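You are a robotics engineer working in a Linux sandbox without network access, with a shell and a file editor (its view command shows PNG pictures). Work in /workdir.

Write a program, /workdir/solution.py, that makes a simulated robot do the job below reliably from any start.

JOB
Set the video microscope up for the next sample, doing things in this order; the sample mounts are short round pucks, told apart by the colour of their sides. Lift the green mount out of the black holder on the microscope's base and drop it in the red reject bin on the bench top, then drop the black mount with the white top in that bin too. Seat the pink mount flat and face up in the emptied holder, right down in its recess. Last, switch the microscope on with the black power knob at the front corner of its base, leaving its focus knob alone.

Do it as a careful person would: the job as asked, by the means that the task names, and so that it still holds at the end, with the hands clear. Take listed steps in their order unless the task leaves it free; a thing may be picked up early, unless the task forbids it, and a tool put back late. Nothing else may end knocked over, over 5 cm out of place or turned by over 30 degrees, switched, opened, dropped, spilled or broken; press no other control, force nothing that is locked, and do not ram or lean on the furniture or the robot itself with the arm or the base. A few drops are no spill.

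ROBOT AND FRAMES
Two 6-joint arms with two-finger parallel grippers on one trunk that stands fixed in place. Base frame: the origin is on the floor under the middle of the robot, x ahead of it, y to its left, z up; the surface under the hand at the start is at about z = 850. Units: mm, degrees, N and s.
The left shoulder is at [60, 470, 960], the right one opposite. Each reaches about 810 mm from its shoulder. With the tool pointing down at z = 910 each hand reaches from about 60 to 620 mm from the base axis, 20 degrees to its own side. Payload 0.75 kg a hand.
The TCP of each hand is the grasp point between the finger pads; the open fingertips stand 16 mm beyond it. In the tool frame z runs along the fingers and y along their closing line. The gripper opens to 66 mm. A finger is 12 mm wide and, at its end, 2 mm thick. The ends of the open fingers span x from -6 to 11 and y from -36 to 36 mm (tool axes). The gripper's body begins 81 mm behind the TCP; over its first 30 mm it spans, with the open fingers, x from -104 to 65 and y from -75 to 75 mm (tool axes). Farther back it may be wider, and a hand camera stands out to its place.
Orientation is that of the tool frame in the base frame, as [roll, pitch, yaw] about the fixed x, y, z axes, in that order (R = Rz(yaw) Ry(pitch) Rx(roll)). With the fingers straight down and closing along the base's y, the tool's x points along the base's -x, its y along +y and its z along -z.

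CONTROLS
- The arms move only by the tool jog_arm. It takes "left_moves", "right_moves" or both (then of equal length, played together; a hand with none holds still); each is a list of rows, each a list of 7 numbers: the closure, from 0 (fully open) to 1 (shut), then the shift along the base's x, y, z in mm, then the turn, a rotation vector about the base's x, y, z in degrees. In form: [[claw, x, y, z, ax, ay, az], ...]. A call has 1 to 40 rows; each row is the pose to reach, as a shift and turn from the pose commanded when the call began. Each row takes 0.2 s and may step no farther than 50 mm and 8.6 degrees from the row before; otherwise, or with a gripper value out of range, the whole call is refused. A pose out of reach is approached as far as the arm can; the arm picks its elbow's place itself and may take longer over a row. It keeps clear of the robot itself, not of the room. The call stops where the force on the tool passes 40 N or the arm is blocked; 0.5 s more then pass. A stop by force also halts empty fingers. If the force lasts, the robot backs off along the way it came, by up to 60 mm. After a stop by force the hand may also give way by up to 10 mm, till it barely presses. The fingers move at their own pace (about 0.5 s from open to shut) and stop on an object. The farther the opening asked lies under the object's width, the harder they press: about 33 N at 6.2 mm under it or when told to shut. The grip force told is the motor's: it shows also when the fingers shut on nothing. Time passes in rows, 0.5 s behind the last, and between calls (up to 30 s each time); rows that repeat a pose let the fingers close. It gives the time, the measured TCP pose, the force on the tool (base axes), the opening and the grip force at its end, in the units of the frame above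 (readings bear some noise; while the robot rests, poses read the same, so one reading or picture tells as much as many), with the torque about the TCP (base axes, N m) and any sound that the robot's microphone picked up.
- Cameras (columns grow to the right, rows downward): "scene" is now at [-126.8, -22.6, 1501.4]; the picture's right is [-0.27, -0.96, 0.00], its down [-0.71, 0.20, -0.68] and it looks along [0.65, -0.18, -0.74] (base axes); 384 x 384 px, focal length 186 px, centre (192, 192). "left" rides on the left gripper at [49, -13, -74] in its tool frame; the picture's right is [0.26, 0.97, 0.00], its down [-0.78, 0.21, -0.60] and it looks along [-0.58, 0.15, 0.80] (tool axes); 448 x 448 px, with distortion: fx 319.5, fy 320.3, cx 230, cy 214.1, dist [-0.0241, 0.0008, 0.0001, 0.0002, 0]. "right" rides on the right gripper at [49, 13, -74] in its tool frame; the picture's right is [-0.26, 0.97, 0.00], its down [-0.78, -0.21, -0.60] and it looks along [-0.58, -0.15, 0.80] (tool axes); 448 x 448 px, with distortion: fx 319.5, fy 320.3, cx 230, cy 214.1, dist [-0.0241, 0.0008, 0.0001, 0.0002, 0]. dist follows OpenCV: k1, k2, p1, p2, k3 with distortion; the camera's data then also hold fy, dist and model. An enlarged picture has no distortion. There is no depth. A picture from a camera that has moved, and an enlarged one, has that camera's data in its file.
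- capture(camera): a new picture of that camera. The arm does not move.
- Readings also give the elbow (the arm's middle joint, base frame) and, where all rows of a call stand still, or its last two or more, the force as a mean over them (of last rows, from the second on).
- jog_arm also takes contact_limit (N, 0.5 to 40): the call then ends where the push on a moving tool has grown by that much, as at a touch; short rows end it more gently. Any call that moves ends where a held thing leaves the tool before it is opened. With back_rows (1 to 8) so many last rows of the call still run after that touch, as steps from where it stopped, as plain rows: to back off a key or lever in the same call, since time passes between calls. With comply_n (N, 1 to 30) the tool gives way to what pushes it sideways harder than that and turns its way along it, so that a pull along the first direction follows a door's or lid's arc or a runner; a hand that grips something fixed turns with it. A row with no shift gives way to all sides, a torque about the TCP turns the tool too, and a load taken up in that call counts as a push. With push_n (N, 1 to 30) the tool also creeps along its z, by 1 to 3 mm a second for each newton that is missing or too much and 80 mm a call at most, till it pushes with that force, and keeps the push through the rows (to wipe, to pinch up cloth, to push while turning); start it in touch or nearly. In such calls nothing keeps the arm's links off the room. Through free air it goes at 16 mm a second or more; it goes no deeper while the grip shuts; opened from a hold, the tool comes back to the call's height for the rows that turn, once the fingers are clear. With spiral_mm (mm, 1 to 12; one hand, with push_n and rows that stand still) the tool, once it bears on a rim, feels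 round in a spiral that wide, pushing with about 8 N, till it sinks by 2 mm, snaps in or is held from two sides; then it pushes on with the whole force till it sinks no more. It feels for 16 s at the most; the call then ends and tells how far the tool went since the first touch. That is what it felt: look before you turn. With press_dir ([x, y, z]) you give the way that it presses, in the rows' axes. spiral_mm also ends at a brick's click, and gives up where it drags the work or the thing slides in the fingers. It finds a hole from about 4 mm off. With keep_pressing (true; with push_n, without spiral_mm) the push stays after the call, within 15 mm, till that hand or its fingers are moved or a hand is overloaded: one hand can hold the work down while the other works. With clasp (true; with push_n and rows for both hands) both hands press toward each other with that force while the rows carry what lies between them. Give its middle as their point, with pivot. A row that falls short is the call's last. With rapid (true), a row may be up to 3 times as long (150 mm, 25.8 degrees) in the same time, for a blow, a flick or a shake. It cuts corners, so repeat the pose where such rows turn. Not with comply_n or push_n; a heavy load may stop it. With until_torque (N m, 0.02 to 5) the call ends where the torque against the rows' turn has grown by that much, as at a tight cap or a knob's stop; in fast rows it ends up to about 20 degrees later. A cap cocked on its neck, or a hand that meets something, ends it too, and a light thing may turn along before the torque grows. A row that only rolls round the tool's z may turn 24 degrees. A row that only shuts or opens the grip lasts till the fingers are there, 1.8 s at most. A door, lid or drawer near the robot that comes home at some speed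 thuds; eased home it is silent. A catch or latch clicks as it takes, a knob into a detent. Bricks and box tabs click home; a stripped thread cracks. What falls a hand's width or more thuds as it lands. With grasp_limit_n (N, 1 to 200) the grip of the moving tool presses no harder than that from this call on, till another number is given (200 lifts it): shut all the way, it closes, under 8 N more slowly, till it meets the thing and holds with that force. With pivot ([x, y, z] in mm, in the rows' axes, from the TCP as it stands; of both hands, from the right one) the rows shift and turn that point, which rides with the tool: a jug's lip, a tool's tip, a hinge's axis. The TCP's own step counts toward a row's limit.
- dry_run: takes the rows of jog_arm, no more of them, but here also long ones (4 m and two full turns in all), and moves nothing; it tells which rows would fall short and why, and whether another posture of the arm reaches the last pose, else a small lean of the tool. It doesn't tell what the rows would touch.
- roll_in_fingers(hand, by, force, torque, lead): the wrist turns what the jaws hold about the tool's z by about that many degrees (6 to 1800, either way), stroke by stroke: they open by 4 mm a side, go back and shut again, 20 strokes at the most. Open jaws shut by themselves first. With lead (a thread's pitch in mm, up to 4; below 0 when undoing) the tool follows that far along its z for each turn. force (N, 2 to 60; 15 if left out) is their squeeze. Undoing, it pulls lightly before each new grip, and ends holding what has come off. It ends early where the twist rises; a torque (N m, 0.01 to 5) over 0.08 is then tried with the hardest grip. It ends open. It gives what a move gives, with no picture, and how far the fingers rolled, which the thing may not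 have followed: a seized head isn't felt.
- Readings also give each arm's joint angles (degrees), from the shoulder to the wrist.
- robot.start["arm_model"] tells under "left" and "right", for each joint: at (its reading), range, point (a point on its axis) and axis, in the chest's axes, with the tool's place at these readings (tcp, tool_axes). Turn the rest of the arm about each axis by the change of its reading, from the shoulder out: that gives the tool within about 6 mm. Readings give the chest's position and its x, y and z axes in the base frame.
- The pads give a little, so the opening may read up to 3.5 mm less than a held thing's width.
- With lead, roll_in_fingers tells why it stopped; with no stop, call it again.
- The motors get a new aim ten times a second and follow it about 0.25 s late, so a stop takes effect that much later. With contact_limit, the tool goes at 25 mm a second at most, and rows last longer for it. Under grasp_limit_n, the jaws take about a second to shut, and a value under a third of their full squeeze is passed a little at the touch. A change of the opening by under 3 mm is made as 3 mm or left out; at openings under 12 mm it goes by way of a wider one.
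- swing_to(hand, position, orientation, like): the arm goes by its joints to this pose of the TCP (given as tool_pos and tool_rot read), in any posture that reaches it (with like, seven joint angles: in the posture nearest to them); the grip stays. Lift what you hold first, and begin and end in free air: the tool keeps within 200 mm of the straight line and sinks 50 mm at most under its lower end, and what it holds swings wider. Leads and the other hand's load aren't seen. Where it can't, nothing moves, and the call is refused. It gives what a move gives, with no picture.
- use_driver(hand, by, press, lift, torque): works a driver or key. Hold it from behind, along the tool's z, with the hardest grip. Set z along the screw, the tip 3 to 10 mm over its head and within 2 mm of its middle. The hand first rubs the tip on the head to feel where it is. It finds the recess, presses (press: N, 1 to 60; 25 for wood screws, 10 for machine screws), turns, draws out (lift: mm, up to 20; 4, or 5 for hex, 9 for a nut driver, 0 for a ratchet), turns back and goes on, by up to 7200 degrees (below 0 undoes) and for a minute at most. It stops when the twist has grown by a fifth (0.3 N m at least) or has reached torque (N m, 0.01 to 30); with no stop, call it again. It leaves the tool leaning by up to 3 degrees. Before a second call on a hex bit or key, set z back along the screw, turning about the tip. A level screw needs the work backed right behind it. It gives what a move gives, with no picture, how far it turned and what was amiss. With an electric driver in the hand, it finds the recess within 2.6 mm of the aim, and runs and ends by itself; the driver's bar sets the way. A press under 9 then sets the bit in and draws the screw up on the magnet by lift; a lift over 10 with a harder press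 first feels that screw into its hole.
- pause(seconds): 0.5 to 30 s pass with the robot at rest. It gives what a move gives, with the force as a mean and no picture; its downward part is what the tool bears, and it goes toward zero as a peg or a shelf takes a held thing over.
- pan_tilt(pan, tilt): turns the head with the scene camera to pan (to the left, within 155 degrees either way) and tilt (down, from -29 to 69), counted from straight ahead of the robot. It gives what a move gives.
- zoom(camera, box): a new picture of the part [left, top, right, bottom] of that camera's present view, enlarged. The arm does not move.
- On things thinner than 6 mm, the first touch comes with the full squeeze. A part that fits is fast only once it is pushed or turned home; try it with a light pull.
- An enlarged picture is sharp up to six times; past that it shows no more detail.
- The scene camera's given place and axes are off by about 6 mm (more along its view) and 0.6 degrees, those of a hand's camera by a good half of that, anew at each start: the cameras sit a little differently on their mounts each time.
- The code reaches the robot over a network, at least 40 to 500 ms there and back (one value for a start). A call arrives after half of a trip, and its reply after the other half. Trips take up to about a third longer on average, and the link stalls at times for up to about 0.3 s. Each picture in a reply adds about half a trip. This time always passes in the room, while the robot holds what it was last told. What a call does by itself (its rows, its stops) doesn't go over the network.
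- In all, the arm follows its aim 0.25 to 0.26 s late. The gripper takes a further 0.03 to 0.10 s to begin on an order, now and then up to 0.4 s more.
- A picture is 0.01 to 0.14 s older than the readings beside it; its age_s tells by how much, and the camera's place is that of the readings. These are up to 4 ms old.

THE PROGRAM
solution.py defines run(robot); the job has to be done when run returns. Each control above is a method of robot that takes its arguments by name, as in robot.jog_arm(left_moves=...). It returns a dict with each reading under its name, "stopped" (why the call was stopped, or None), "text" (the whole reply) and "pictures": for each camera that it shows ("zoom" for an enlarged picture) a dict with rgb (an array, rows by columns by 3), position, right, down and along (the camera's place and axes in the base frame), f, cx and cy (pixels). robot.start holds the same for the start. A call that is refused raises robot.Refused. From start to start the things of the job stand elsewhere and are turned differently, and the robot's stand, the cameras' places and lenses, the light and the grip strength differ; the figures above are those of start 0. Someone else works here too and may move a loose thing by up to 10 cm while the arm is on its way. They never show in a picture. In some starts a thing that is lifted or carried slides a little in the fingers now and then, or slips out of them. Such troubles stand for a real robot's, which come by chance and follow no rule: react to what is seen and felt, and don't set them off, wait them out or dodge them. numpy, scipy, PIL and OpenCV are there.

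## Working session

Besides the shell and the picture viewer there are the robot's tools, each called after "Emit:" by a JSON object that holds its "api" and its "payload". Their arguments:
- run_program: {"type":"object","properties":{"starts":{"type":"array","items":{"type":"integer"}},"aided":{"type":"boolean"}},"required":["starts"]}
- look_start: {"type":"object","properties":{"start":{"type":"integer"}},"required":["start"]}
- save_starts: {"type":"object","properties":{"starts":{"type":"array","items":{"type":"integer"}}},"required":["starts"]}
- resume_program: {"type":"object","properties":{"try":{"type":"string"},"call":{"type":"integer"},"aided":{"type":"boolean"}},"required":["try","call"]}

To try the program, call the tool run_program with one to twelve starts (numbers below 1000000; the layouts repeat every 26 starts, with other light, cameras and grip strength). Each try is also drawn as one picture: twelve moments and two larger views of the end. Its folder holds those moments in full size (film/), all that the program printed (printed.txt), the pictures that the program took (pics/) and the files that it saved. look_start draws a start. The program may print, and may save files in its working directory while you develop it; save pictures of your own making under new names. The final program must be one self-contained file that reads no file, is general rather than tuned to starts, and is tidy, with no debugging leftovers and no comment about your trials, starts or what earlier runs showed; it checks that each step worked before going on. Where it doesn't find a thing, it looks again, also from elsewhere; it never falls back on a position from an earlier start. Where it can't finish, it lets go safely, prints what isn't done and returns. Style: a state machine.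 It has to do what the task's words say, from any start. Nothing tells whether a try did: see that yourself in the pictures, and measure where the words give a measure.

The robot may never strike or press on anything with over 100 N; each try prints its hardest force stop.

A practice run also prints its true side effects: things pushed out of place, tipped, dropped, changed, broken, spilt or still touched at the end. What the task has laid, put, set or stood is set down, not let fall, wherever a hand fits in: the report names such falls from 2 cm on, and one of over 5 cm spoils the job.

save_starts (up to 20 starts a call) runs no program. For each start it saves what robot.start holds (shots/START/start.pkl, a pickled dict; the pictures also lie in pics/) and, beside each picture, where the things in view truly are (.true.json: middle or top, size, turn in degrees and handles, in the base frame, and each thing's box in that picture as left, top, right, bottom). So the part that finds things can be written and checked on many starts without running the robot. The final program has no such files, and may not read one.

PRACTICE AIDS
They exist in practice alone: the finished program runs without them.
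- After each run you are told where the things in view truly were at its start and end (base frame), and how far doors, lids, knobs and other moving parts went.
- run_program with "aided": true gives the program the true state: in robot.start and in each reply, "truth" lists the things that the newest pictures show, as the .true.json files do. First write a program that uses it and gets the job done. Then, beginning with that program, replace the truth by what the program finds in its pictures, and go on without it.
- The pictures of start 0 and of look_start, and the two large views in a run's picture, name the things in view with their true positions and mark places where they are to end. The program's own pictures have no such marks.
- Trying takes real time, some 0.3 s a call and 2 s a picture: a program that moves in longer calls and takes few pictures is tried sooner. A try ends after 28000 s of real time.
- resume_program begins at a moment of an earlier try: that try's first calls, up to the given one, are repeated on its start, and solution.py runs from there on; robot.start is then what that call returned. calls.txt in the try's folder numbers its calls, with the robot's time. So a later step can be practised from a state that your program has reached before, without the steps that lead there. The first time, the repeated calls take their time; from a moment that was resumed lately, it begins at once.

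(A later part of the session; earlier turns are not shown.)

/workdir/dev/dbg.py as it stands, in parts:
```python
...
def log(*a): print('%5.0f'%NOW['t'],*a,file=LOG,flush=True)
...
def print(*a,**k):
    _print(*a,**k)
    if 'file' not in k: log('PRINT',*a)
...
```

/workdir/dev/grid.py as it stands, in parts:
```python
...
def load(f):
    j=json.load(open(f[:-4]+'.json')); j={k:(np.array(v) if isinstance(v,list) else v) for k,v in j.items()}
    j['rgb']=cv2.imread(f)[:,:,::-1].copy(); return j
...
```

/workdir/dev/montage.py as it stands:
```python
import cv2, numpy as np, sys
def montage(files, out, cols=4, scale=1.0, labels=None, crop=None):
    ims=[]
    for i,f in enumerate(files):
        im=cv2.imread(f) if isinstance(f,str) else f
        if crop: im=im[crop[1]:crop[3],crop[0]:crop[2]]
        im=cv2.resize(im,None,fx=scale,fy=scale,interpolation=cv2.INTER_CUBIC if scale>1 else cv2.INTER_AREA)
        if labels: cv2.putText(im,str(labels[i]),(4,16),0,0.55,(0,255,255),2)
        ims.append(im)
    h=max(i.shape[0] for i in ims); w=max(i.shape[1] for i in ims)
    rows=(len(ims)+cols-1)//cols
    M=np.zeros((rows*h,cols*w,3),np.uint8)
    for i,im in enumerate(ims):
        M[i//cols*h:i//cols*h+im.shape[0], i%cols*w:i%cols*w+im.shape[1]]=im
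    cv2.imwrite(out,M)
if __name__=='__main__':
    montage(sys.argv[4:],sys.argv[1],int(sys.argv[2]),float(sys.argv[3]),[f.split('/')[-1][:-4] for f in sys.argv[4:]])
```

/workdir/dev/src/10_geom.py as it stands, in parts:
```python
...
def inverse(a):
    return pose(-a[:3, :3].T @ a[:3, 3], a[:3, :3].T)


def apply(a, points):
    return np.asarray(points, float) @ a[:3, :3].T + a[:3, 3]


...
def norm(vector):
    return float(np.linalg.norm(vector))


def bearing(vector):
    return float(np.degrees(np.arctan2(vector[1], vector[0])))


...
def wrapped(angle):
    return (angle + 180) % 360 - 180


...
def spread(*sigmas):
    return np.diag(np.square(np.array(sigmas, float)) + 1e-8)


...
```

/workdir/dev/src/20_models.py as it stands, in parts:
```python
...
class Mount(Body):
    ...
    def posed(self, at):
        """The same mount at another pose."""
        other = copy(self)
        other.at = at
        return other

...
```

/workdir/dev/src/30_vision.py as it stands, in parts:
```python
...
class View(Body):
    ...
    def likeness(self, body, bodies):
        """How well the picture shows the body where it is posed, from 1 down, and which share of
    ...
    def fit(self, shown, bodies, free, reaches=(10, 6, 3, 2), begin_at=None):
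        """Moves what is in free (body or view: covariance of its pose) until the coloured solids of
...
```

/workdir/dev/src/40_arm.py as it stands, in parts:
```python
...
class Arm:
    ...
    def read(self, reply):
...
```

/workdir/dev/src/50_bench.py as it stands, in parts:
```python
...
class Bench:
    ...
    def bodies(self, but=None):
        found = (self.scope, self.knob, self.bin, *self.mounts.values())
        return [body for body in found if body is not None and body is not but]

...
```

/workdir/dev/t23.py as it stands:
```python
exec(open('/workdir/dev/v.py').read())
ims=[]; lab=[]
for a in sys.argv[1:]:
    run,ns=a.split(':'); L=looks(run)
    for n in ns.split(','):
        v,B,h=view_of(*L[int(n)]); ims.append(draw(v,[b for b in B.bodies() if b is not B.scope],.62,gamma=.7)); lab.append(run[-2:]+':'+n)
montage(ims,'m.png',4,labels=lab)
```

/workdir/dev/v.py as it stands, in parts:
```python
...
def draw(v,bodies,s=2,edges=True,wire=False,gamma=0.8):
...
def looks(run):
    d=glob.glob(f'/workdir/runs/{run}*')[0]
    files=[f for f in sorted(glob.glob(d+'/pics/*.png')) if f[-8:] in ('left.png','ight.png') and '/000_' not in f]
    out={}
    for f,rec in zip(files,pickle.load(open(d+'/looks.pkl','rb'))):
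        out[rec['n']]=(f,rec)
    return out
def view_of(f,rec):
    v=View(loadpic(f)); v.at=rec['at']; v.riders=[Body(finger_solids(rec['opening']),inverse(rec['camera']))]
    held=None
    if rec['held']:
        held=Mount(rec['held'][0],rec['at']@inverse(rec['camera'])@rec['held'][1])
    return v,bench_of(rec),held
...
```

```bash
cd /workdir; sed -n '/== LOOK.*step 1/,$p' runs/015_start19/log.txt | sed 's/dq \[[^]]*\]//' | cut -c1-130 | head -60; echo; grep -B14 -A12 'PRINT PICK' runs/015_start11/log.txt | sed 's/dq \[[^]]*\]//' | cut -c1-130
```

```text
  164 == LOOK call 101 step 1 real 315
  168   mv r 384mm -> [ 291.7 -560.5 1178.5] az-20 t0 err [ 1.7 -0.5 -1.5]  F [-10, 3, -14] w49.8
  168    bin#103 [ 572.8 -183.3  850. ] 0
  168    mount#104 black black [416.4  -7.4 863. ] z1.000
  168 == PLAN call 104 step 1 real 324
  168 == PICK call 104 step 1 real 325
  168    route right bin c7.6 az76 t30 58.0 [416.2  -8.2 873.9]
  171   open r 58.0 -> 57.9
  176   mv r 569mm -> [405.5 -54.  946. ] az76 t29 err [-0.2 -2.1 -5.8]  F [-12, -14, -1] w57.9
  177   look#108 r anch False corr [ 0.4  0.4  0.3 -0.  -0.1 -0. ] 
  177    mount#108 blue blue [472.5 339.8 862.8] z1.000
  177    mount#108 black black [416.7 -11.  862.8] z1.000
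  180   mv r 57mm -> [413.9 -24.9 900. ] az76 t30 err [ 0.6 -0.2  0.5]  F [-9, -11, 2] w57.9
  181   look#111 r anch False corr [ 0.1  0.3 -0.4  0.  -0.   0. ] 
  181    mount#111 black black [417.3  -9.5 862.3] z1.000
  183   mv r 33mm -> [416.9  -9.5 872.1] az77 t30 err [-0.4 -0.6 -0.9]  F [-12, -14, 2] w57.9
  184   look#114 r anch False corr [ 0.3  0.3 -0.3  0.1 -0.1  0. ] 
  184    mount#114 black None
  184 PRINT PICK: the black mount is no longer there
  184 == RECOVER call 114 step 1 real 354
  187   open l 57.9 -> 57.9
  190   open r 57.9 -> 57.9
  192   mv r 62mm -> [412.1 -35.4 927.4] az76 t31 err [1.9 1.8 3.4]  F [13, 16, -4] w57.9
  192 == LOOK call 119 step 1 real 366
  194   mv r 23mm -> [412.2 -36.3 950.7] az77 t31 err [ 0.1 -0.9 -1.7]  F [0, 0, -10] w57.9
  199   mv r 586mm -> [ 289.6 -559.3 1184.6] az-20 t1 err [-0.4  0.7  4.6]  F [-9, 4, -14] w57.9
  199    bin#122 [ 572.9 -183.5  850. ] 0
  199    bin#125 [ 572.2 -183.1  850. ] 0
  199    scan scope [682.6 175.2 850. ] ['pink [542.7 -66.9 863. ] z1.000', 'blue [472.5 339.8 862.8] z1.000', 'black [416.6  -7.4
  199 == PLAN call 125 step 1 real 380
  199 == PICK call 125 step 1 real 380
  199    route right bin c7.5 az76 t30 58.0 [416.4  -8.2 873.9]
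  202   open r 58.0 -> 57.9
  207   mv r 572mm -> [406.8 -51.7 950.3] az76 t30 err [ 1.   0.3 -1.5]  F [-13, -14, -3] w57.9
  208   look#129 r anch True corr [ 0.7  1.1 -0.  -0.2 -0.2 -0. ] 
  208    mount#129 blue blue [472.1 340.2 862.7] z1.000
  208    mount#129 black black [417.4  -8.7 862.8] z1.000
  211   mv r 58mm -> [413.3 -24.1 899.6] az76 t30 err [-0.4 -0.5 -0. ]  F [-9, -11, 3] w57.9
  212   look#132 r anch False corr [ 0.   0.1 -0.5  0.1 -0.   0. ] 
  212    mount#132 black black [417.6  -8.4 862.4] z1.000
  214   mv r 31mm -> [415.9  -8.7 872.5] az76 t30 err [-1.5  0.5 -0.8]  F [-13, -15, 2] w57.9
  215   look#135 r anch False corr [ 0.1  0.1 -0.1  0.1 -0.   0. ] 
  215    mount#135 black None
  215 PRINT PICK: the black mount is no longer there
  215 == RECOVER call 135 step 1 real 407
  219   open l 57.9 -> 57.9
  221   open r 57.9 -> 57.9
  223   mv r 62mm -> [412.6 -36.3 927.7] az77 t31 err [2.8 1.  3.3]  F [13, 15, -2] w57.9
  223 == LOOK call 140 step 1 real 420
  225   mv r 50mm -> [413.  -35.5 978.1] az77 t31 err [0.4 0.8 0.4]  F [-2, 0, -10] w57.9
  230   mv r 576mm -> [ 290.6 -559.7 1183.5] az-20 t1 err [0.6 0.3 3.5]  F [-9, 3, -15] w57.9
  230    bin#143 [ 572.9 -183.4  850. ] 0
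  230    bin#146 [ 572.2 -183.1  850. ] 0
  230    scan scope [682.6 175.2 850. ] ['pink [542.7 -66.9 863. ] z1.000', 'blue [472.1 340.2 862.7] z1.000', 'black [416.6  -7.4
  230 == PLAN call 146 step 1 real 435
  230 == PICK call 146 step 1 real 436
  230    route right bin c7.5 az76 t30 58.0 [416.4  -8.2 873.9]
  234   open r 58.0 -> 57.9
  239   mv r 569mm -> [406.7 -53.3 951.2] az76 t30 err [ 0.9 -1.4 -0.6]  F [-10, -11, -1] w57.9
  240   look#150 r anch True corr [ 0.5  0.7  0.3 -0.1 -0.2  0.1] 

  119   mv l 90mm -> [403.7   8.1 914.9] az1 t60 err [0.2 0.  0.8]  F [10, -19, -7] w57.6
  121   look#68 l anch True corr [-0.   0.  -0.6  0.1  0.   0.1] 
  121    mount#68 green green [485.4   8.  861.9] z1.000
  121 == PLAN call 68 step 0 real 227
  121 == PICK call 68 step 0 real 227
  121    route right bin c12.8 az48 t30 58.0 [485.5   7.4 872.7]
  127   mv l 625mm -> [ 290.2  561.  1183.6] az20 t1 err [0.2 1.  3.6]  F [-10, -6, -15] w57.6
  129   open r 58.0 -> 58.1
  135   mv r 609mm -> [458.8 -25.5 951. ] az48 t30 err [3.3 0.7 0.4]  F [-12, -15, -1] w58.1
  136   look#73 r anch True corr [ 0.6 -0.3  0.3 -0.1 -0.   0.1] 
  136    mount#73 green green [485.9   8.2 861.4] z1.000
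  140   mv r 61mm -> [475.9  -3.3 897.8] az49 t30 err [ 0.4  0.1 -0.3]  F [-12, -17, 1] w58.1
  141   look#76 r anch True corr [-0.2  0.6 -0.1  0.1 -0.2 -0.1] 
  141    mount#76 green None
  141 PRINT PICK: the green mount is no longer there
  141 == RECOVER call 76 step 0 real 263
  145   open l 57.6 -> 57.6
  148   open r 58.1 -> 58.1
  148 == LOOK call 80 step 0 real 273
  150   mv r 19mm -> [474.6  -1.8 917.1] az49 t30 err [-1.2 -0.6 -5.9]  F [0, 1, -9] w58.1
  155   mv r 648mm -> [ 287.9 -559.4 1188.5] az-20 t1 err [-2.1  0.6  8.5]  F [-8, 3, -13] w58.1
  155    bin#83 [672.8 -94.1 850. ] 85
  155    bin#86 [672.8 -94.2 850. ] 85
  155    scan scope [733.  228.7 850. ] ['black [515.9 178.1 863. ] z1.000', 'pink [471.  -67.5 863. ] z1.000', 'blue [523.9 397.9
  155 == PLAN call 86 step 0 real 290
  155 == PICK call 86 step 0 real 290
  155    route right bin c10.7 az34 t30 58.0 [518.5 -53.7 873.9]
```

```bash
cd /workdir/dev; cat > t29.py <<'P'
exec(open('/workdir/dev/v.py').read())
ims=[]
for run,n,c in [('015_start19',111,'black'),('015_start19',114,'black'),('015_start11',73,'green'),('015_start11',76,'green')]:
    v,B,h=view_of(*looks(run)[n]); m=B.mounts[c]; ims.append(draw(v,[m],1.0)); m2=m.posed(m.at)
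    oth=B.bodies(m); print(run,n,'before',v.likeness(m2,oth))
    free={m2:spread(8,8,.5,0,0,0)}; ma=v.fit([m2],oth,free,(16,8,2)); print('  after',m2.place-m.place,v.likeness(m2,oth),ma.tally)
montage(ims,'m.png',4)
P
python3 t29.py
```

```text
015_start19 111 before (np.float64(0.8461538461538461), np.float64(1.0))
  after [ 0.1  0.6 -0.1] (np.float64(0.8201581027667985), np.float64(1.0)) {'black': array([15, 42]), 'face': array([26, 60])}
015_start19 114 before (np.float64(0.8149300155520995), np.float64(1.0))
  after [-0.1 -0.7  0.1] (np.float64(0.8386581469648562), np.float64(1.0)) {'black': array([22, 53]), 'face': array([15, 60])}
015_start11 73 before (np.float64(0.8907103825136612), np.float64(1.0))
  after [-0.2  0.2 -0.4] (np.float64(0.9041095890410958), np.float64(1.0)) {'green': array([26, 40]), 'face': array([59, 60])}
015_start11 76 before (np.float64(0.0), np.float64(1.0))
  after [0. 0. 0.] (np.float64(0.0), np.float64(1.0)) {'green': array([ 0, 40]), 'face': array([ 0, 60])}
```

View /workdir/dev/m.png

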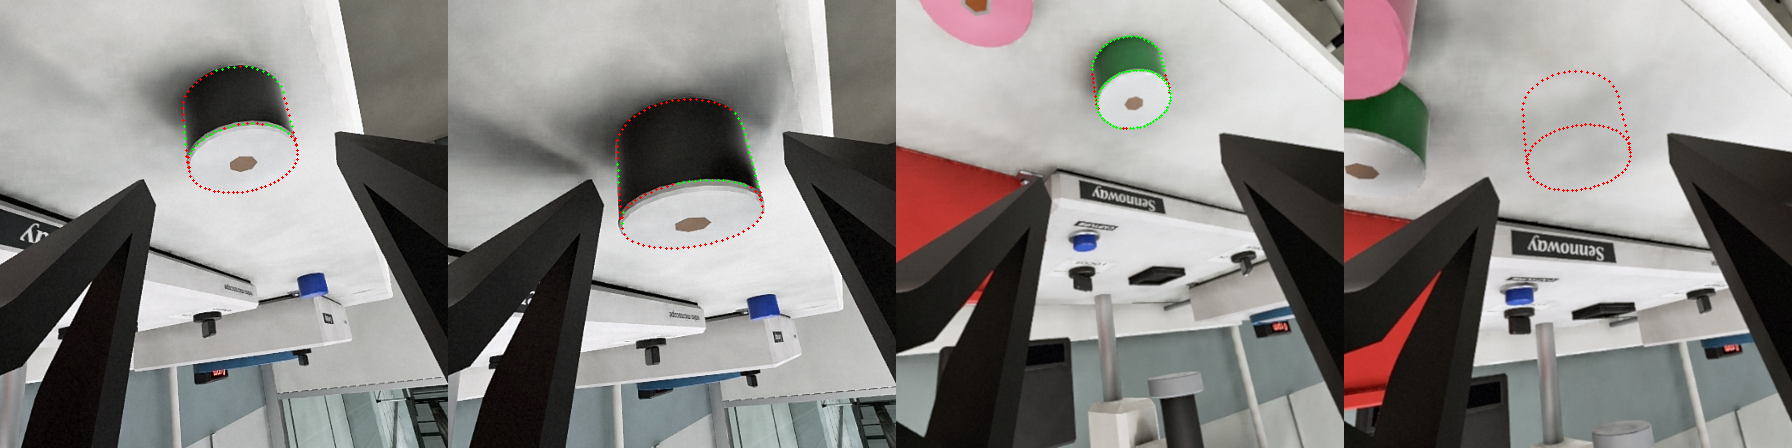

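```bash
cd /workdir; for n in 7 21 25; do echo "-- $n"; awk '/== DROP/{p=1} /== LOOK/{p=0} p' runs/015_start$n/log.txt | sed 's/dq \[[^]]*\]//' | cut -c1-125; done
```

```text
-- 7
   79 == DROP call 51 step 0 real 124
   85   mv r 345mm -> [ 615.3 -373.4 1012.7] az10 t20 err [-1. -1. -2.]  F [-24, -4, -8] w36.8
   86   look#54 r anch False corr [-0.2 -0.5 -1.  -0.  -0.4  0.1] held 0.93 [ 7.7 -0.   7.9] tilt 40.2 at [ -29.5 -359.2  151
   86    bin#55 [ 627.8 -373.8  850. ] -180
   88   mv r 58mm -> [ 617.6 -371.1  954. ] az10 t20 err [1.3 1.3 3.3]  F [4, 0, 6] w36.8
   89   mv r 4mm -> [ 616.2 -373.5  951.8] az10 t20 err [-0.1 -1.1  1.1]  F [24, 4, 2] w36.8
   91   open r 50 -> 49.6
   93   mv r 62mm -> [ 614.6 -372.7 1013.9] az9 t20 err [-1.6 -0.3 -0.8]  F [-2, -1, -10] w49.6
   93 == CHECK_BIN call 59 step 0 real 152
   96   mv r 159mm -> [ 504.1 -367.9 1128.6] az53 t15 err [-0.7  0.6  3.9]  F [-1, 0, -9] w49.6
   97   look#62 r anch True corr [ 1.   0.3 -0.6 -0.1 -0.   0.2] 
   97    bin#62 [ 623.  -376.4  850. ] 180
   97    inbin#62 True
  126 == DROP call 84 step 1 real 218
  129   mv r 56mm -> [ 349.7 -187.8  933. ] az44 t16 err [1.1 1.6 2.9]  F [12, 10, -3] w36.8
  133   mv r 281mm -> [ 535.3 -383.7 1011. ] az10 t20 err [ 0.3 -0.2 -2.1]  F [-17, -3, -6] w36.8
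  135   mv r 49mm -> [ 584.  -377.  1011.9] az9 t20 err [-0.2 -2.4 -1.2]  F [-20, -4, -6] w36.8
  136   look#89 r anch False corr [ 1.   0.3  0.1  0.2  0.1 -0. ] held 0.61 [ 2.8 -0.2  8.6] tilt 5.2 at [ -54.9 -361.2  152.
  136    bin#90 [ 626.8 -375.8  850. ] -179
  140   mv r 63mm -> [ 584.4 -372.4  949.5] az10 t20 err [0.1 2.2 0.5]  F [5, 1, 6] w36.8
  141   open r 50 -> 49.6
  143   mv r 65mm -> [ 583.2 -374.3 1011.8] az10 t20 err [-1.   0.2 -1.3]  F [-2, 0, -10] w49.6
  143 == CHECK_BIN call 93 step 1 real 259
  147   mv r 141mm -> [ 503.8 -369.7 1128.5] az53 t15 err [0.  0.4 3.8]  F [8, 1, -1] w49.6
  148   look#96 r anch True corr [ 0.8  0.7 -0.1  0.1  0.1  0.1] 
  148    bin#96 [ 622.9 -376.7  850. ] 180
  148    inbin#96 True
-- 21
  162 == DROP call 93 step 0 real 293
  166   mv r 81mm -> [377.9  19.4 983.9] az41 t30 err [-0.8  2.   0.5]  F [1, 2, -8] w35.7
  170   mv r 288mm -> [ 516.1 -231.  1016.5] az67 t20 err [-0.1  0.6  1.2]  F [-19, -6, -7] w35.7
  172   look#97 r anch True corr [1.6 2.1 0.6 0.7 0.3 0.3] held 0.73 [ 4.2  0.  10. ] tilt 8.9 at [-117.7 -356.5  156.3]
  172    bin#98 [ 525.7 -231.3  850. ] -0
  176   mv r 93mm -> [ 516.1 -232.3  923.9] az67 t20 err [-0.1 -0.8  0.6]  F [3, 2, 6] w35.7
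  177   open r 50 -> 49.7
  180   mv r 94mm -> [ 516.9 -231.6 1017.3] az67 t20 err [ 0.7 -0.   1.9]  F [-3, -1, -10] w49.7
  180 == CHECK_BIN call 101 step 0 real 332
  183   mv r 105mm -> [ 449.7 -242.5 1096.6] az72 t0 err [ 0.2 -0.2 -1.8]  F [-21, -12, -14] w49.7
  184   look#104 r anch True corr [-0.2  0.5 -0.3 -0.2 -0.2  0.1] 
  184    bin#104 [ 528.9 -234.4  850. ] 0
  184    inbin#104 True
  221 == DROP call 125 step 1 real 406
  225   mv r 116mm -> [311.5 -23.7 975.2] az25 t61 err [-0.7 -1.9  6. ]  F [7, 17, -4] w36.0
  230   mv r 271mm -> [ 376.5 -284.5 1010.6] az8 t20 err [-1.4  1.4 -4.4]  F [-12, -8, -6] w36.0
  232   mv r 111mm -> [ 473.4 -230.9 1010.9] az7 t19 err [ 0.3 -0.1 -4.2]  F [-15, -9, -7] w36.0
  234   look#130 r anch False corr [0.3 0.5 0.4 0.  0.1 0.2] held 0.90 [10.3 -0.1  8. ] tilt 40.0 at [-168.3 -359.   150.3]
  234    bin#131 [ 525.8 -231.3  850. ] -0
  237   mv r 60mm -> [ 474.7 -232.   951.1] az7 t20 err [ 1.5 -1.2  0.1]  F [3, 2, 6] w36.0
  239   open r 50 -> 50.0
  241   mv r 68mm -> [ 472.  -230.6 1017.8] az7 t20 err [-1.1  0.2  2.8]  F [-1, -1, -10] w50.0
  241 == CHECK_BIN call 134 step 1 real 449
  246   mv r 85mm -> [ 451.1 -241.  1099.1] az72 t1 err [1.5 1.2 0.7]  F [-19, -12, -12] w50.0
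  247   look#137 r anch True corr [ 0.3  1.2 -0.5  0.2 -0.4  0.1] 
  247    bin#137 [ 523.2 -235.1  850. ] -2
  247    inbin#137 True
-- 25
   84 == DROP call 53 step 0 real 143
   87   mv l 50mm -> [ 609.9  252.3 1021.3] az24 t65 err [ 0.9 -1.6  0.4]  F [1, 0, -8] w36.1
   94   mv l 262mm -> [ 550.1   -2.9 1017.8] az-63 t55 err [ 3.2  3.4 -3.1]  F [-20, 16, -4] w36.1
   95   mv l 4mm -> [ 547.2   -6.2 1018.1] az-63 t55 err [0.2 0.1 1.9]  F [7, -6, -2] w35.7
   96   look#58 l anch False corr [ 0.3 -0.3 -0.5  0.1 -0.2  0.1] held 0.90 [ 8.5 -0.1  8.7] tilt 9.9 at [-142.7 -295.3  155.
   96    bin#59 [602.1 -46.  850. ] -11
   99   mv l 44mm -> [545.3  -6.8 974. ] az-64 t55 err [-1.7 -0.4 -3.2]  F [4, -1, 4] w35.7
  100   mv l 6mm -> [548.5  -5.8 979.3] az-64 t55 err [1.5 0.5 2.1]  F [-19, 14, -2] w35.7
  102   SOUND ['heard: thud']
  102   open l 50 -> 49.8
  104   mv l 37mm -> [ 546.6   -6.8 1017.6] az-64 t55 err [-0.4 -0.5  1.4]  F [0, 0, -9] w49.8
  104 == CHECK_BIN call 63 step 0 real 186
  109   mv l 644mm -> [ 289.   559.2 1186.4] az20 t1 err [-1.  -0.8  6.4]  F [-7, -3, -12] w49.8
  114   mv r 531mm -> [ 508.6  -87.2 1075.5] az79 t30 err [ 0.7 -1.2 -0.1]  F [-18, -14, -10] w66.1
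  116   look#67 r anch True corr [-0.3  1.5  0.3  0.1  0.3  0.4] 
  116    bin#67 [618.7 -36.1 850. ] 8
  116    inbin#67 False
  122   mv r 535mm -> [ 289.3 -561.3 1184.6] az-20 t1 err [-0.7 -1.3  4.6]  F [-8, 5, -11] w66.1
  128   mv l 599mm -> [ 498.2    9.9 1070.9] az-132 t44 err [ 2.5  0.4 -3.2]  F [-15, 19, -8] w49.8
  129   look#71 l anch False corr [ 0.  -0.3  0.1  0.  -0.  -0. ] 
  129    inbin#71 False
  137   mv l 600mm -> [ 287.9  560.4 1184.6] az21 t0 err [-2.1  0.4  4.6]  F [-8, -4, -11] w49.8
  142   mv r 482mm -> [ 546.3 -159.  1114.9] az-52 t45 err [1.7 1.5 1.5]  F [-9, -7, -4] w66.1
  143   look#75 r anch False corr [ 0.4 -0.2  0.4 -0.2  0.  -0.1] 
  143    inbin#75 False
  148   mv r 484mm -> [ 286.2 -560.8 1186.7] az-20 t2 err [-3.8 -0.8  6.7]  F [4, 1, -5] w66.1
  148    bin#79 [600.9 -45.2 850. ] -11
  148    scan scope [689.9 287.4 850. ] ['black [442.2 207.4 863. ] z1.000', 'pink [409.3  30.7 863. ] z1.000', 'blue [479.  
  148 PRINT The green mount was let go in the bin and lies nowhere else, though it is not seen there.
  178 == DROP call 100 step 1 real 316
  181   mv l 114mm -> [349.3 271.2 939.4] az-35 t16 err [-1.2 -0.9  4.1]  F [10, -9, -3] w36.5
  186   mv l 252mm -> [ 482.7   68.3 1007.7] az-63 t54 err [ 1.4  0.4 -6.9]  F [-14, 9, -3] w36.5
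  188   mv l 109mm -> [ 560.    -7.9 1010.7] az-63 t55 err [-0.9  0.2 -4. ]  F [-21, 18, -5] w36.5
  190   look#105 l anch False corr [ 0.   0.2  0.1 -0.1 -0.1 -0. ] held 0.39 [ 5.8  0.  10.3] tilt 39.8 at [-128.7 -299.   15
  190    bin#106 [602.  -45.8 850. ] -11
  192   mv l 29mm -> [ 541.1  -29.7 1013.6] az-64 t55 err [ 0.2  0.  -1. ]  F [12, -10, -4] w36.5
  194   look#109 l anch False corr [-0.1 -0.2  0.7 -0.  -0.  -0.1] held 0.39 [ 5.8  0.  10.3] tilt 40.0 at [-147.9 -321.2  15
  194    bin#110 [602.2 -45.8 850. ] -11
  196   mv l 36mm -> [539.9 -29.7 978.6] az-64 t55 err [-0.9  0.   3. ]  F [4, -2, 6] w36.5
  197   mv l 4mm -> [541.5 -30.2 974.8] az-64 t55 err [ 0.7 -0.5 -0.8]  F [-18, 16, -2] w36.5
  199   SOUND ['heard: thud']
  199   open l 50 -> 50.5
  200   mv l 37mm -> [ 540.5  -30.9 1012.4] az-64 t55 err [-0.3 -1.2 -2.2]  F [0, -1, -8] w50.5
  200 == CHECK_BIN call 114 step 1 real 364
  206   mv l 665mm -> [ 291.9  561.  1186. ] az20 t1 err [1.9 1.  6. ]  F [-8, -4, -12] w50.5
  211   mv r 539mm -> [ 513.5  -86.8 1069.2] az79 t29 err [ 5.6 -1.  -6.4]  F [-19, -15, -10] w66.1
  212   look#118 r anch True corr [-0.8  0.9  0.3  0.1 -0.1  0. ] 
  212    inbin#118 True
```

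```bash
cd /workdir/dev; python3 - <<'P'
import json,glob,pickle,numpy as np
j=json.load(open(glob.glob('/workdir/shots/25/pics/*scene*.true.json')[0])); print(str(j)[:600])
for n in (25,):
    for r in pickle.load(open(f'/workdir/runs/015_start{n}/looks.pkl','rb')):
        for t in r['truth'] or []:
            if 'bin' in json.dumps(t): print(r['n'],json.dumps(t)[:260])
P
python3 t23.py 015_start25:58,67,71,75,105,118; ls /workdir/runs/015_start25/pics | head -80 | tr '\n' ' '
```

```text
{'time_s': 0.0, 'things': [{'name': 'rough mount', 'centre': [690.0, 280.0, 904.0], 'size': [37.0, 37.0, 26.0], 'yaw': 0.0, 'tilt': 0, 'foot_top_z': [891.0, 917.0]}, {'name': 'rough mount', 'centre': [442.0, 201.0, 863.0], 'size': [37.0, 37.0, 26.0], 'yaw': -85.0, 'tilt': 0, 'foot_top_z': [850.0, 876.0], 'box': [173, 229, 182, 240]}, {'name': 'polished mount', 'centre': [408.0, 24.0, 863.0], 'size': [37.0, 37.0, 26.0], 'yaw': -132.0, 'tilt': 0, 'foot_top_z': [850.0, 876.0], 'box': [211, 243, 221, 254]}, {'name': 'video microscope stage', 'top': [690.0, 280.0, 891.0], 'size': [44.0, 44.0], 'yaw
14 {"name": "reject bin", "centre": [599.0, -54.0, 900.0], "size": [140.0, 210.0, 100.0], "yaw": 79.0, "tilt": 0, "foot_top_z": [850.0, 950.0]}
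17 {"name": "reject bin", "centre": [599.0, -54.0, 900.0], "size": [140.0, 210.0, 100.0], "yaw": 79.0, "tilt": 0, "foot_top_z": [850.0, 950.0]}
25 {"name": "micrograph bench reject bin", "top": [589.0, -52.0, 853.0], "size": [130.0, 178.0], "yaw": 79.0}
25 {"name": "reject bin", "centre": [599.0, -54.0, 900.0], "size": [140.0, 210.0, 100.0], "yaw": 79.0, "tilt": 0, "foot_top_z": [850.0, 950.0]}
28 {"name": "reject bin", "centre": [599.0, -54.0, 900.0], "size": [140.0, 210.0, 100.0], "yaw": 79.0, "tilt": 0, "foot_top_z": [850.0, 950.0]}
31 {"name": "reject bin", "centre": [599.0, -54.0, 900.0], "size": [140.0, 210.0, 100.0], "yaw": 79.0, "tilt": 0, "foot_top_z": [850.0, 950.0]}
38 {"name": "reject bin", "centre": [599.0, -54.0, 900.0], "size": [140.0, 210.0, 100.0], "yaw": 79.0, "tilt": 0, "foot_top_z": [850.0, 950.0]}
43 {"name": "reject bin", "centre": [599.0, -54.0, 900.0], "size": [140.0, 210.0, 100.0], "yaw": 79.0, "tilt": 0, "foot_top_z": [850.0, 950.0]}
48 {"name": "reject bin", "centre": [599.0, -54.0, 900.0], "size": [140.0, 210.0, 100.0], "yaw": 79.0, "tilt": 0, "foot_top_z": [850.0, 950.0]}
53 {"name": "reject bin", "centre": [599.0, -54.0, 900.0], "size": [140.0, 210.0, 100.0], "yaw": 79.0, "tilt": 0, "foot_top_z": [850.0, 950.0]}
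58 {"name": "reject bin", "centre": [599.0, -54.0, 900.0], "size": [140.0, 210.0, 100.0], "yaw": 79.0, "tilt": 0, "foot_top_z": [850.0, 950.0]}
67 {"name": "micrograph bench reject bin", "top": [589.0, -52.0, 853.0], "size": [130.0, 178.0], "yaw": 79.0}
67 {"name": "reject bin", "centre": [599.0, -54.0, 900.0], "size": [140.0, 210.0, 100.0], "yaw": 79.0, "tilt": 0, "foot_top_z": [850.0, 950.0]}
71 {"name": "micrograph bench reject bin", "top": [589.0, -52.0, 853.0], "size": [130.0, 178.0], "yaw": 79.0}
71 {"name": "reject bin", "centre": [599.0, -54.0, 900.0], "size": [140.0, 210.0, 100.0], "yaw": 79.0, "tilt": 0, "foot_top_z": [850.0, 950.0]}
75 {"name": "micrograph bench reject bin", "top": [589.0, -52.0, 853.0], "size": [130.0, 178.0], "yaw": 79.0}
75 {"name": "reject bin", "centre": [599.0, -54.0, 900.0], "size": [140.0, 210.0, 100.0], "yaw": 79.0, "tilt": 0, "foot_top_z": [850.0, 950.0]}
85 {"name": "micrograph bench reject bin", "top": [589.0, -52.0, 853.0], "size": [130.0, 178.0], "yaw": 79.0}
85 {"name": "reject bin", "centre": [599.0, -54.0, 900.0], "size": [140.0, 210.0, 100.0], "yaw": 79.0, "tilt": 0, "foot_top_z": [850.0, 950.0]}
88 {"name": "micrograph bench reject bin", "top": [589.0, -52.0, 853.0], "size": [130.0, 178.0], "yaw": 79.0}
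88 {"name": "reject bin", "centre": [599.0, -54.0, 900.0], "size": [140.0, 210.0, 100.0], "yaw": 79.0, "tilt": 0, "foot_top_z": [850.0, 950.0]}
93 {"name": "micrograph bench reject bin", "top": [589.0, -52.0, 853.0], "size": [130.0, 178.0], "yaw": 79.0}
93 {"name": "reject bin", "centre": [599.0, -54.0, 900.0], "size": [140.0, 210.0, 100.0], "yaw": 79.0, "tilt": 0, "foot_top_z": [850.0, 950.0]}
100 {"name": "micrograph bench reject bin", "top": [589.0, -52.0, 853.0], "size": [130.0, 178.0], "yaw": 79.0}
100 {"name": "reject bin", "centre": [599.0, -54.0, 900.0], "size": [140.0, 210.0, 100.0], "yaw": 79.0, "tilt": 0, "foot_top_z": [850.0, 950.0]}
105 {"name": "micrograph bench reject bin", "top": [589.0, -52.0, 853.0], "size": [130.0, 178.0], "yaw": 79.0}
105 {"name": "reject bin", "centre": [599.0, -54.0, 900.0], "size": [140.0, 210.0, 100.0], "yaw": 79.0, "tilt": 0, "foot_top_z": [850.0, 950.0]}
109 {"name": "micrograph bench reject bin", "top": [589.0, -52.0, 853.0], "size": [130.0, 178.0], "yaw": 79.0}
109 {"name": "reject bin", "centre": [599.0, -54.0, 900.0], "size": [140.0, 210.0, 100.0], "yaw": 79.0, "tilt": 0, "foot_top_z": [850.0, 950.0]}
118 {"name": "micrograph bench reject bin", "top": [589.0, -52.0, 853.0], "size": [130.0, 178.0], "yaw": 79.0}
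118 {"name": "reject bin", "centre": [599.0, -54.0, 900.0], "size": [140.0, 210.0, 100.0], "yaw": 79.0, "tilt": 0, "foot_top_z": [850.0, 950.0]}
125 {"name": "micrograph bench reject bin", "top": [589.0, -52.0, 853.0], "size": [130.0, 178.0], "yaw": 79.0}
125 {"name": "reject bin", "centre": [599.0, -54.0, 900.0], "size": [140.0, 210.0, 100.0], "yaw": 79.0, "tilt": 0, "foot_top_z": [850.0, 950.0]}
130 {"name": "micrograph bench reject bin", "top": [589.0, -52.0, 853.0], "size": [130.0, 178.0], "yaw": 79.0}
130 {"name": "reject bin", "centre": [599.0, -54.0, 900.0], "size": [140.0, 210.0, 100.0], "yaw": 79.0, "tilt": 0, "foot_top_z": [850.0, 950.0]}
134 {"name": "micrograph bench reject bin", "top": [589.0, -52.0, 853.0], "size": [130.0, 178.0], "yaw": 79.0}
134 {"name": "reject bin", "centre": [599.0, -54.0, 900.0], "size": [140.0, 210.0, 100.0], "yaw": 79.0, "tilt": 0, "foot_top_z": [850.0, 950.0]}
139 {"name": "micrograph bench reject bin", "top": [589.0, -52.0, 853.0], "size": [130.0, 178.0], "yaw": 79.0}
139 {"name": "reject bin", "centre": [599.0, -54.0, 900.0], "size": [140.0, 210.0, 100.0], "yaw": 79.0, "tilt": 0, "foot_top_z": [850.0, 950.0]}
145 {"name": "micrograph bench reject bin", "top": [589.0, -52.0, 853.0], "size": [130.0, 178.0], "yaw": 79.0}
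145 {"name": "reject bin", "centre": [599.0, -54.0, 900.0], "size": [140.0, 210.0, 100.0], "yaw": 79.0, "tilt": 0, "foot_top_z": [850.0, 950.0]}
148 {"name": "micrograph bench reject bin", "top": [589.0, -52.0, 853.0], "size": [130.0, 178.0], "yaw": 79.0}
148 {"name": "reject bin", "centre": [599.0, -54.0, 900.0], "size": [140.0, 210.0, 100.0], "yaw": 79.0, "tilt": 0, "foot_top_z": [850.0, 950.0]}
152 {"name": "micrograph bench reject bin", "top": [589.0, -52.0, 853.0], "size": [130.0, 178.0], "yaw": 79.0}
152 {"name": "reject bin", "centre": [599.0, -54.0, 900.0], "size": [140.0, 210.0, 100.0], "yaw": 79.0, "tilt": 0, "foot_top_z": [850.0, 950.0]}
155 {"name": "micrograph bench reject bin", "top": [589.0, -52.0, 853.0], "size": [130.0, 178.0], "yaw": 79.0}
155 {"name": "reject bin", "centre": [599.0, -54.0, 900.0], "size": [140.0, 210.0, 100.0], "yaw": 79.0, "tilt": 0, "foot_top_z": [850.0, 950.0]}
158 {"name": "micrograph bench reject bin", "top": [589.0, -52.0, 853.0], "size": [130.0, 178.0], "yaw": 79.0}
158 {"name": "reject bin", "centre": [599.0, -54.0, 900.0], "size": [140.0, 210.0, 100.0], "yaw": 79.0, "tilt": 0, "foot_top_z": [850.0, 950.0]}
161 {"name": "micrograph bench reject bin", "top": [589.0, -52.0, 853.0], "size": [130.0, 178.0], "yaw": 79.0}
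161 {"name": "reject bin", "centre": [599.0, -54.0, 900.0], "size": [140.0, 210.0, 100.0], "yaw": 79.0, "tilt": 0, "foot_top_z": [850.0, 950.0]}
165 {"name": "micrograph bench reject bin", "top": [589.0, -52.0, 853.0], "size": [130.0, 178.0], "yaw": 79.0}
165 {"name": "reject bin", "centre": [599.0, -54.0, 900.0], "size": [140.0, 210.0, 100.0], "yaw": 79.0, "tilt": 0, "foot_top_z": [850.0, 950.0]}
172 {"name": "micrograph bench reject bin", "top": [589.0, -52.0, 853.0], "size": [130.0, 178.0], "yaw": 79.0}
172 {"name": "reject bin", "centre": [599.0, -54.0, 900.0], "size": [140.0, 210.0, 100.0], "yaw": 79.0, "tilt": 0, "foot_top_z": [850.0, 950.0]}
175 {"name": "micrograph bench reject bin", "top": [589.0, -52.0, 853.0], "size": [130.0, 178.0], "yaw": 79.0}
175 {"name": "reject bin", "centre": [599.0, -54.0, 900.0], "size": [140.0, 210.0, 100.0], "yaw": 79.0, "tilt": 0, "foot_top_z": [850.0, 950.0]}
177 {"name": "micrograph bench reject bin", "top": [589.0, -52.0, 853.0], "size": [130.0, 178.0], "yaw": 79.0}
177 {"name": "reject bin", "centre": [599.0, -54.0, 900.0], "size": [140.0, 210.0, 100.0], "yaw": 79.0, "tilt": 0, "foot_top_z": [850.0, 950.0]}
179 {"name": "micrograph bench reject bin", "top": [589.0, -52.0, 853.0], "size": [130.0, 178.0], "yaw": 79.0}
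179 {"name": "reject bin", "centre": [599.0, -54.0, 900.0], "size": [140.0, 210.0, 100.0], "yaw": 79.0, "tilt": 0, "foot_top_z": [850.0, 950.0]}
187 {"name": "micrograph bench reject bin", "top": [589.0, -52.0, 853.0], "size": [130.0, 178.0], "yaw": 79.0}
187 {"name": "reject bin", "centre": [599.0, -54.0, 900.0], "size": [140.0, 210.0, 100.0], "yaw": 79.0, "tilt": 0, "foot_top_z": [850.0, 950.0]}
000_left.json 000_left.png 000_right.json 000_right.png 000_scene.json 000_scene.png 006_scene.json 006_scene.png 007_zoom.json 007_zoom.png 008_zoom.json 008_zoom.png 009_zoom.json 009_zoom.png 010_zoom.json 010_zoom.png 011_zoom.json 011_zoom.png 016_left.json 016_left.png 020_left.json 020_left.png 024_left.json 024_left.png 031_right.json 031_right.png 034_right.json 034_right.png 038_right.json 038_right.png 041_zoom.json 041_zoom.png 042_zoom.json 042_zoom.png 047_left.json 047_left.png 053_left.json 053_left.png 059_left.json 059_left.png 065_left.json 065_left.png 071_left.json 071_left.png 072_zoom.json 072_zoom.png 083_right.json 083_right.png 089_left.json 089_left.png 094_right.json 094_right.png 097_zoom.json 097_zoom.png 098_zoom.json 098_zoom.png 099_zoom.json 099_zoom.png 100_zoom.json 100_zoom.png 101_zoom.json 101_zoom.png 106_left.json 106_left.png 109_left.json 109_left.png 115_left.json 115_left.png 123_left.json 123_left.png 129_left.json 129_left.png 130_zoom.json 130_zoom.png 133_left.json 133_left.png 134_zoom.json 134_zoom.png 144_right.json 144_right.png 
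```

View /workdir/dev/m.png

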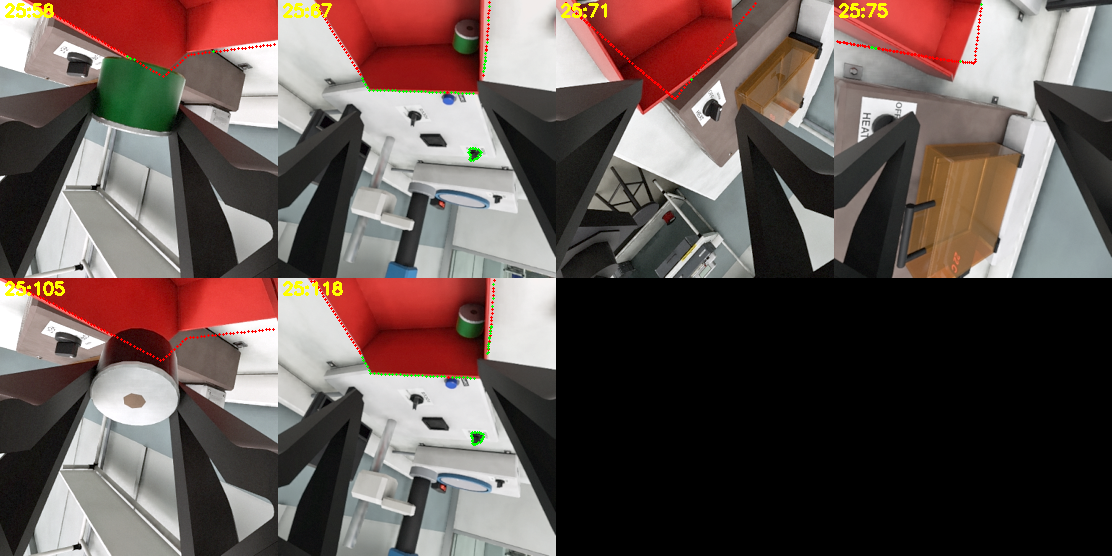

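```bash
cd /workdir/dev; cat > t30.py <<'P'
exec(open('/workdir/dev/v.py').read())
import re
def truth_of(d):
    T={}
    for r in pickle.load(open(d+'/looks.pkl','rb')):
        for t in r['truth'] or []: T.setdefault(t['name'],t)
    return T
if __name__=='__main__':
  for d in sorted(glob.glob('/workdir/runs/01[45]_*')):
    T=truth_of(d); L=pickle.load(open(d+'/looks.pkl','rb')); ns={r['n'] for r in L}; sc=L[0]['scope']
    off=np.array(T['video microscope stage']['top'][:2]); tb=np.array(T['reject bin']['centre'][:2])-off; ty=T['reject bin']['yaw']-90
    out=''
    for n,p,y in re.findall(r' bin#(\d+) \[([^\]]*)\] (-?\d+)',open(d+'/log.txt').read()):
        p=np.array(p.split(),float); e=norm(apply(inverse(sc),p)[:2]-tb); ey=wrapped(float(y)-bearing(sc[:3,0])-ty)
        if e>5 or abs(ey)>2.5: out+=' %s%s:%.0f/%.0f'%('H' if int(n) in ns else 's',n,e,ey)
        else: out+=' H' if int(n) in ns else ' s'
    print(d[-11:],out)
P
python3 t30.py
```

```text
014_start10  s s s s s s s s
014_start11  s s s s s s s s H
014_start12  s s s H s s H s
014_start14  s s H39:65/109 s s H s s H s H
014_start15  s s s H s s H s
014_start16  s s s H s s H s H
014_start17  s s s H s H73:9/6 s s H s H
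014_start18  s s s H s s H s H H
/014_start8  s s H39:41/-66 s s H s s H s H
/014_start9  s s s H s s H96:5/0 s
015_start11  s s s s H90:2/180 s108:1/180 H115:52/-90 s s H186:53/-90 s H
015_start13  s s s H s s H s
015_start15  s s s H s s H s
015_start19  s s s H s s s s s
015_start20  s s s H98:32/-180 s s H128:45/-180 H s
015_start21  s s s H s s H s H
015_start22  s s s s s s
015_start23  s s s H s s H s
015_start24  s s s H66:27/-180 s68:14/-180 s92:14/-180 H99:31/-180 s101:32/179
015_start25  s s s H67:21/19 s s H85:17/-0 s s s
/015_start3  s s s H63:13/-179 s65:17/-179 H70:26/-52 s s H100:26/-179 s102:17/-179 H107:12/180
/015_start7  s10:6/4 s s H62:5/-0 s s H96:6/-0 s
```

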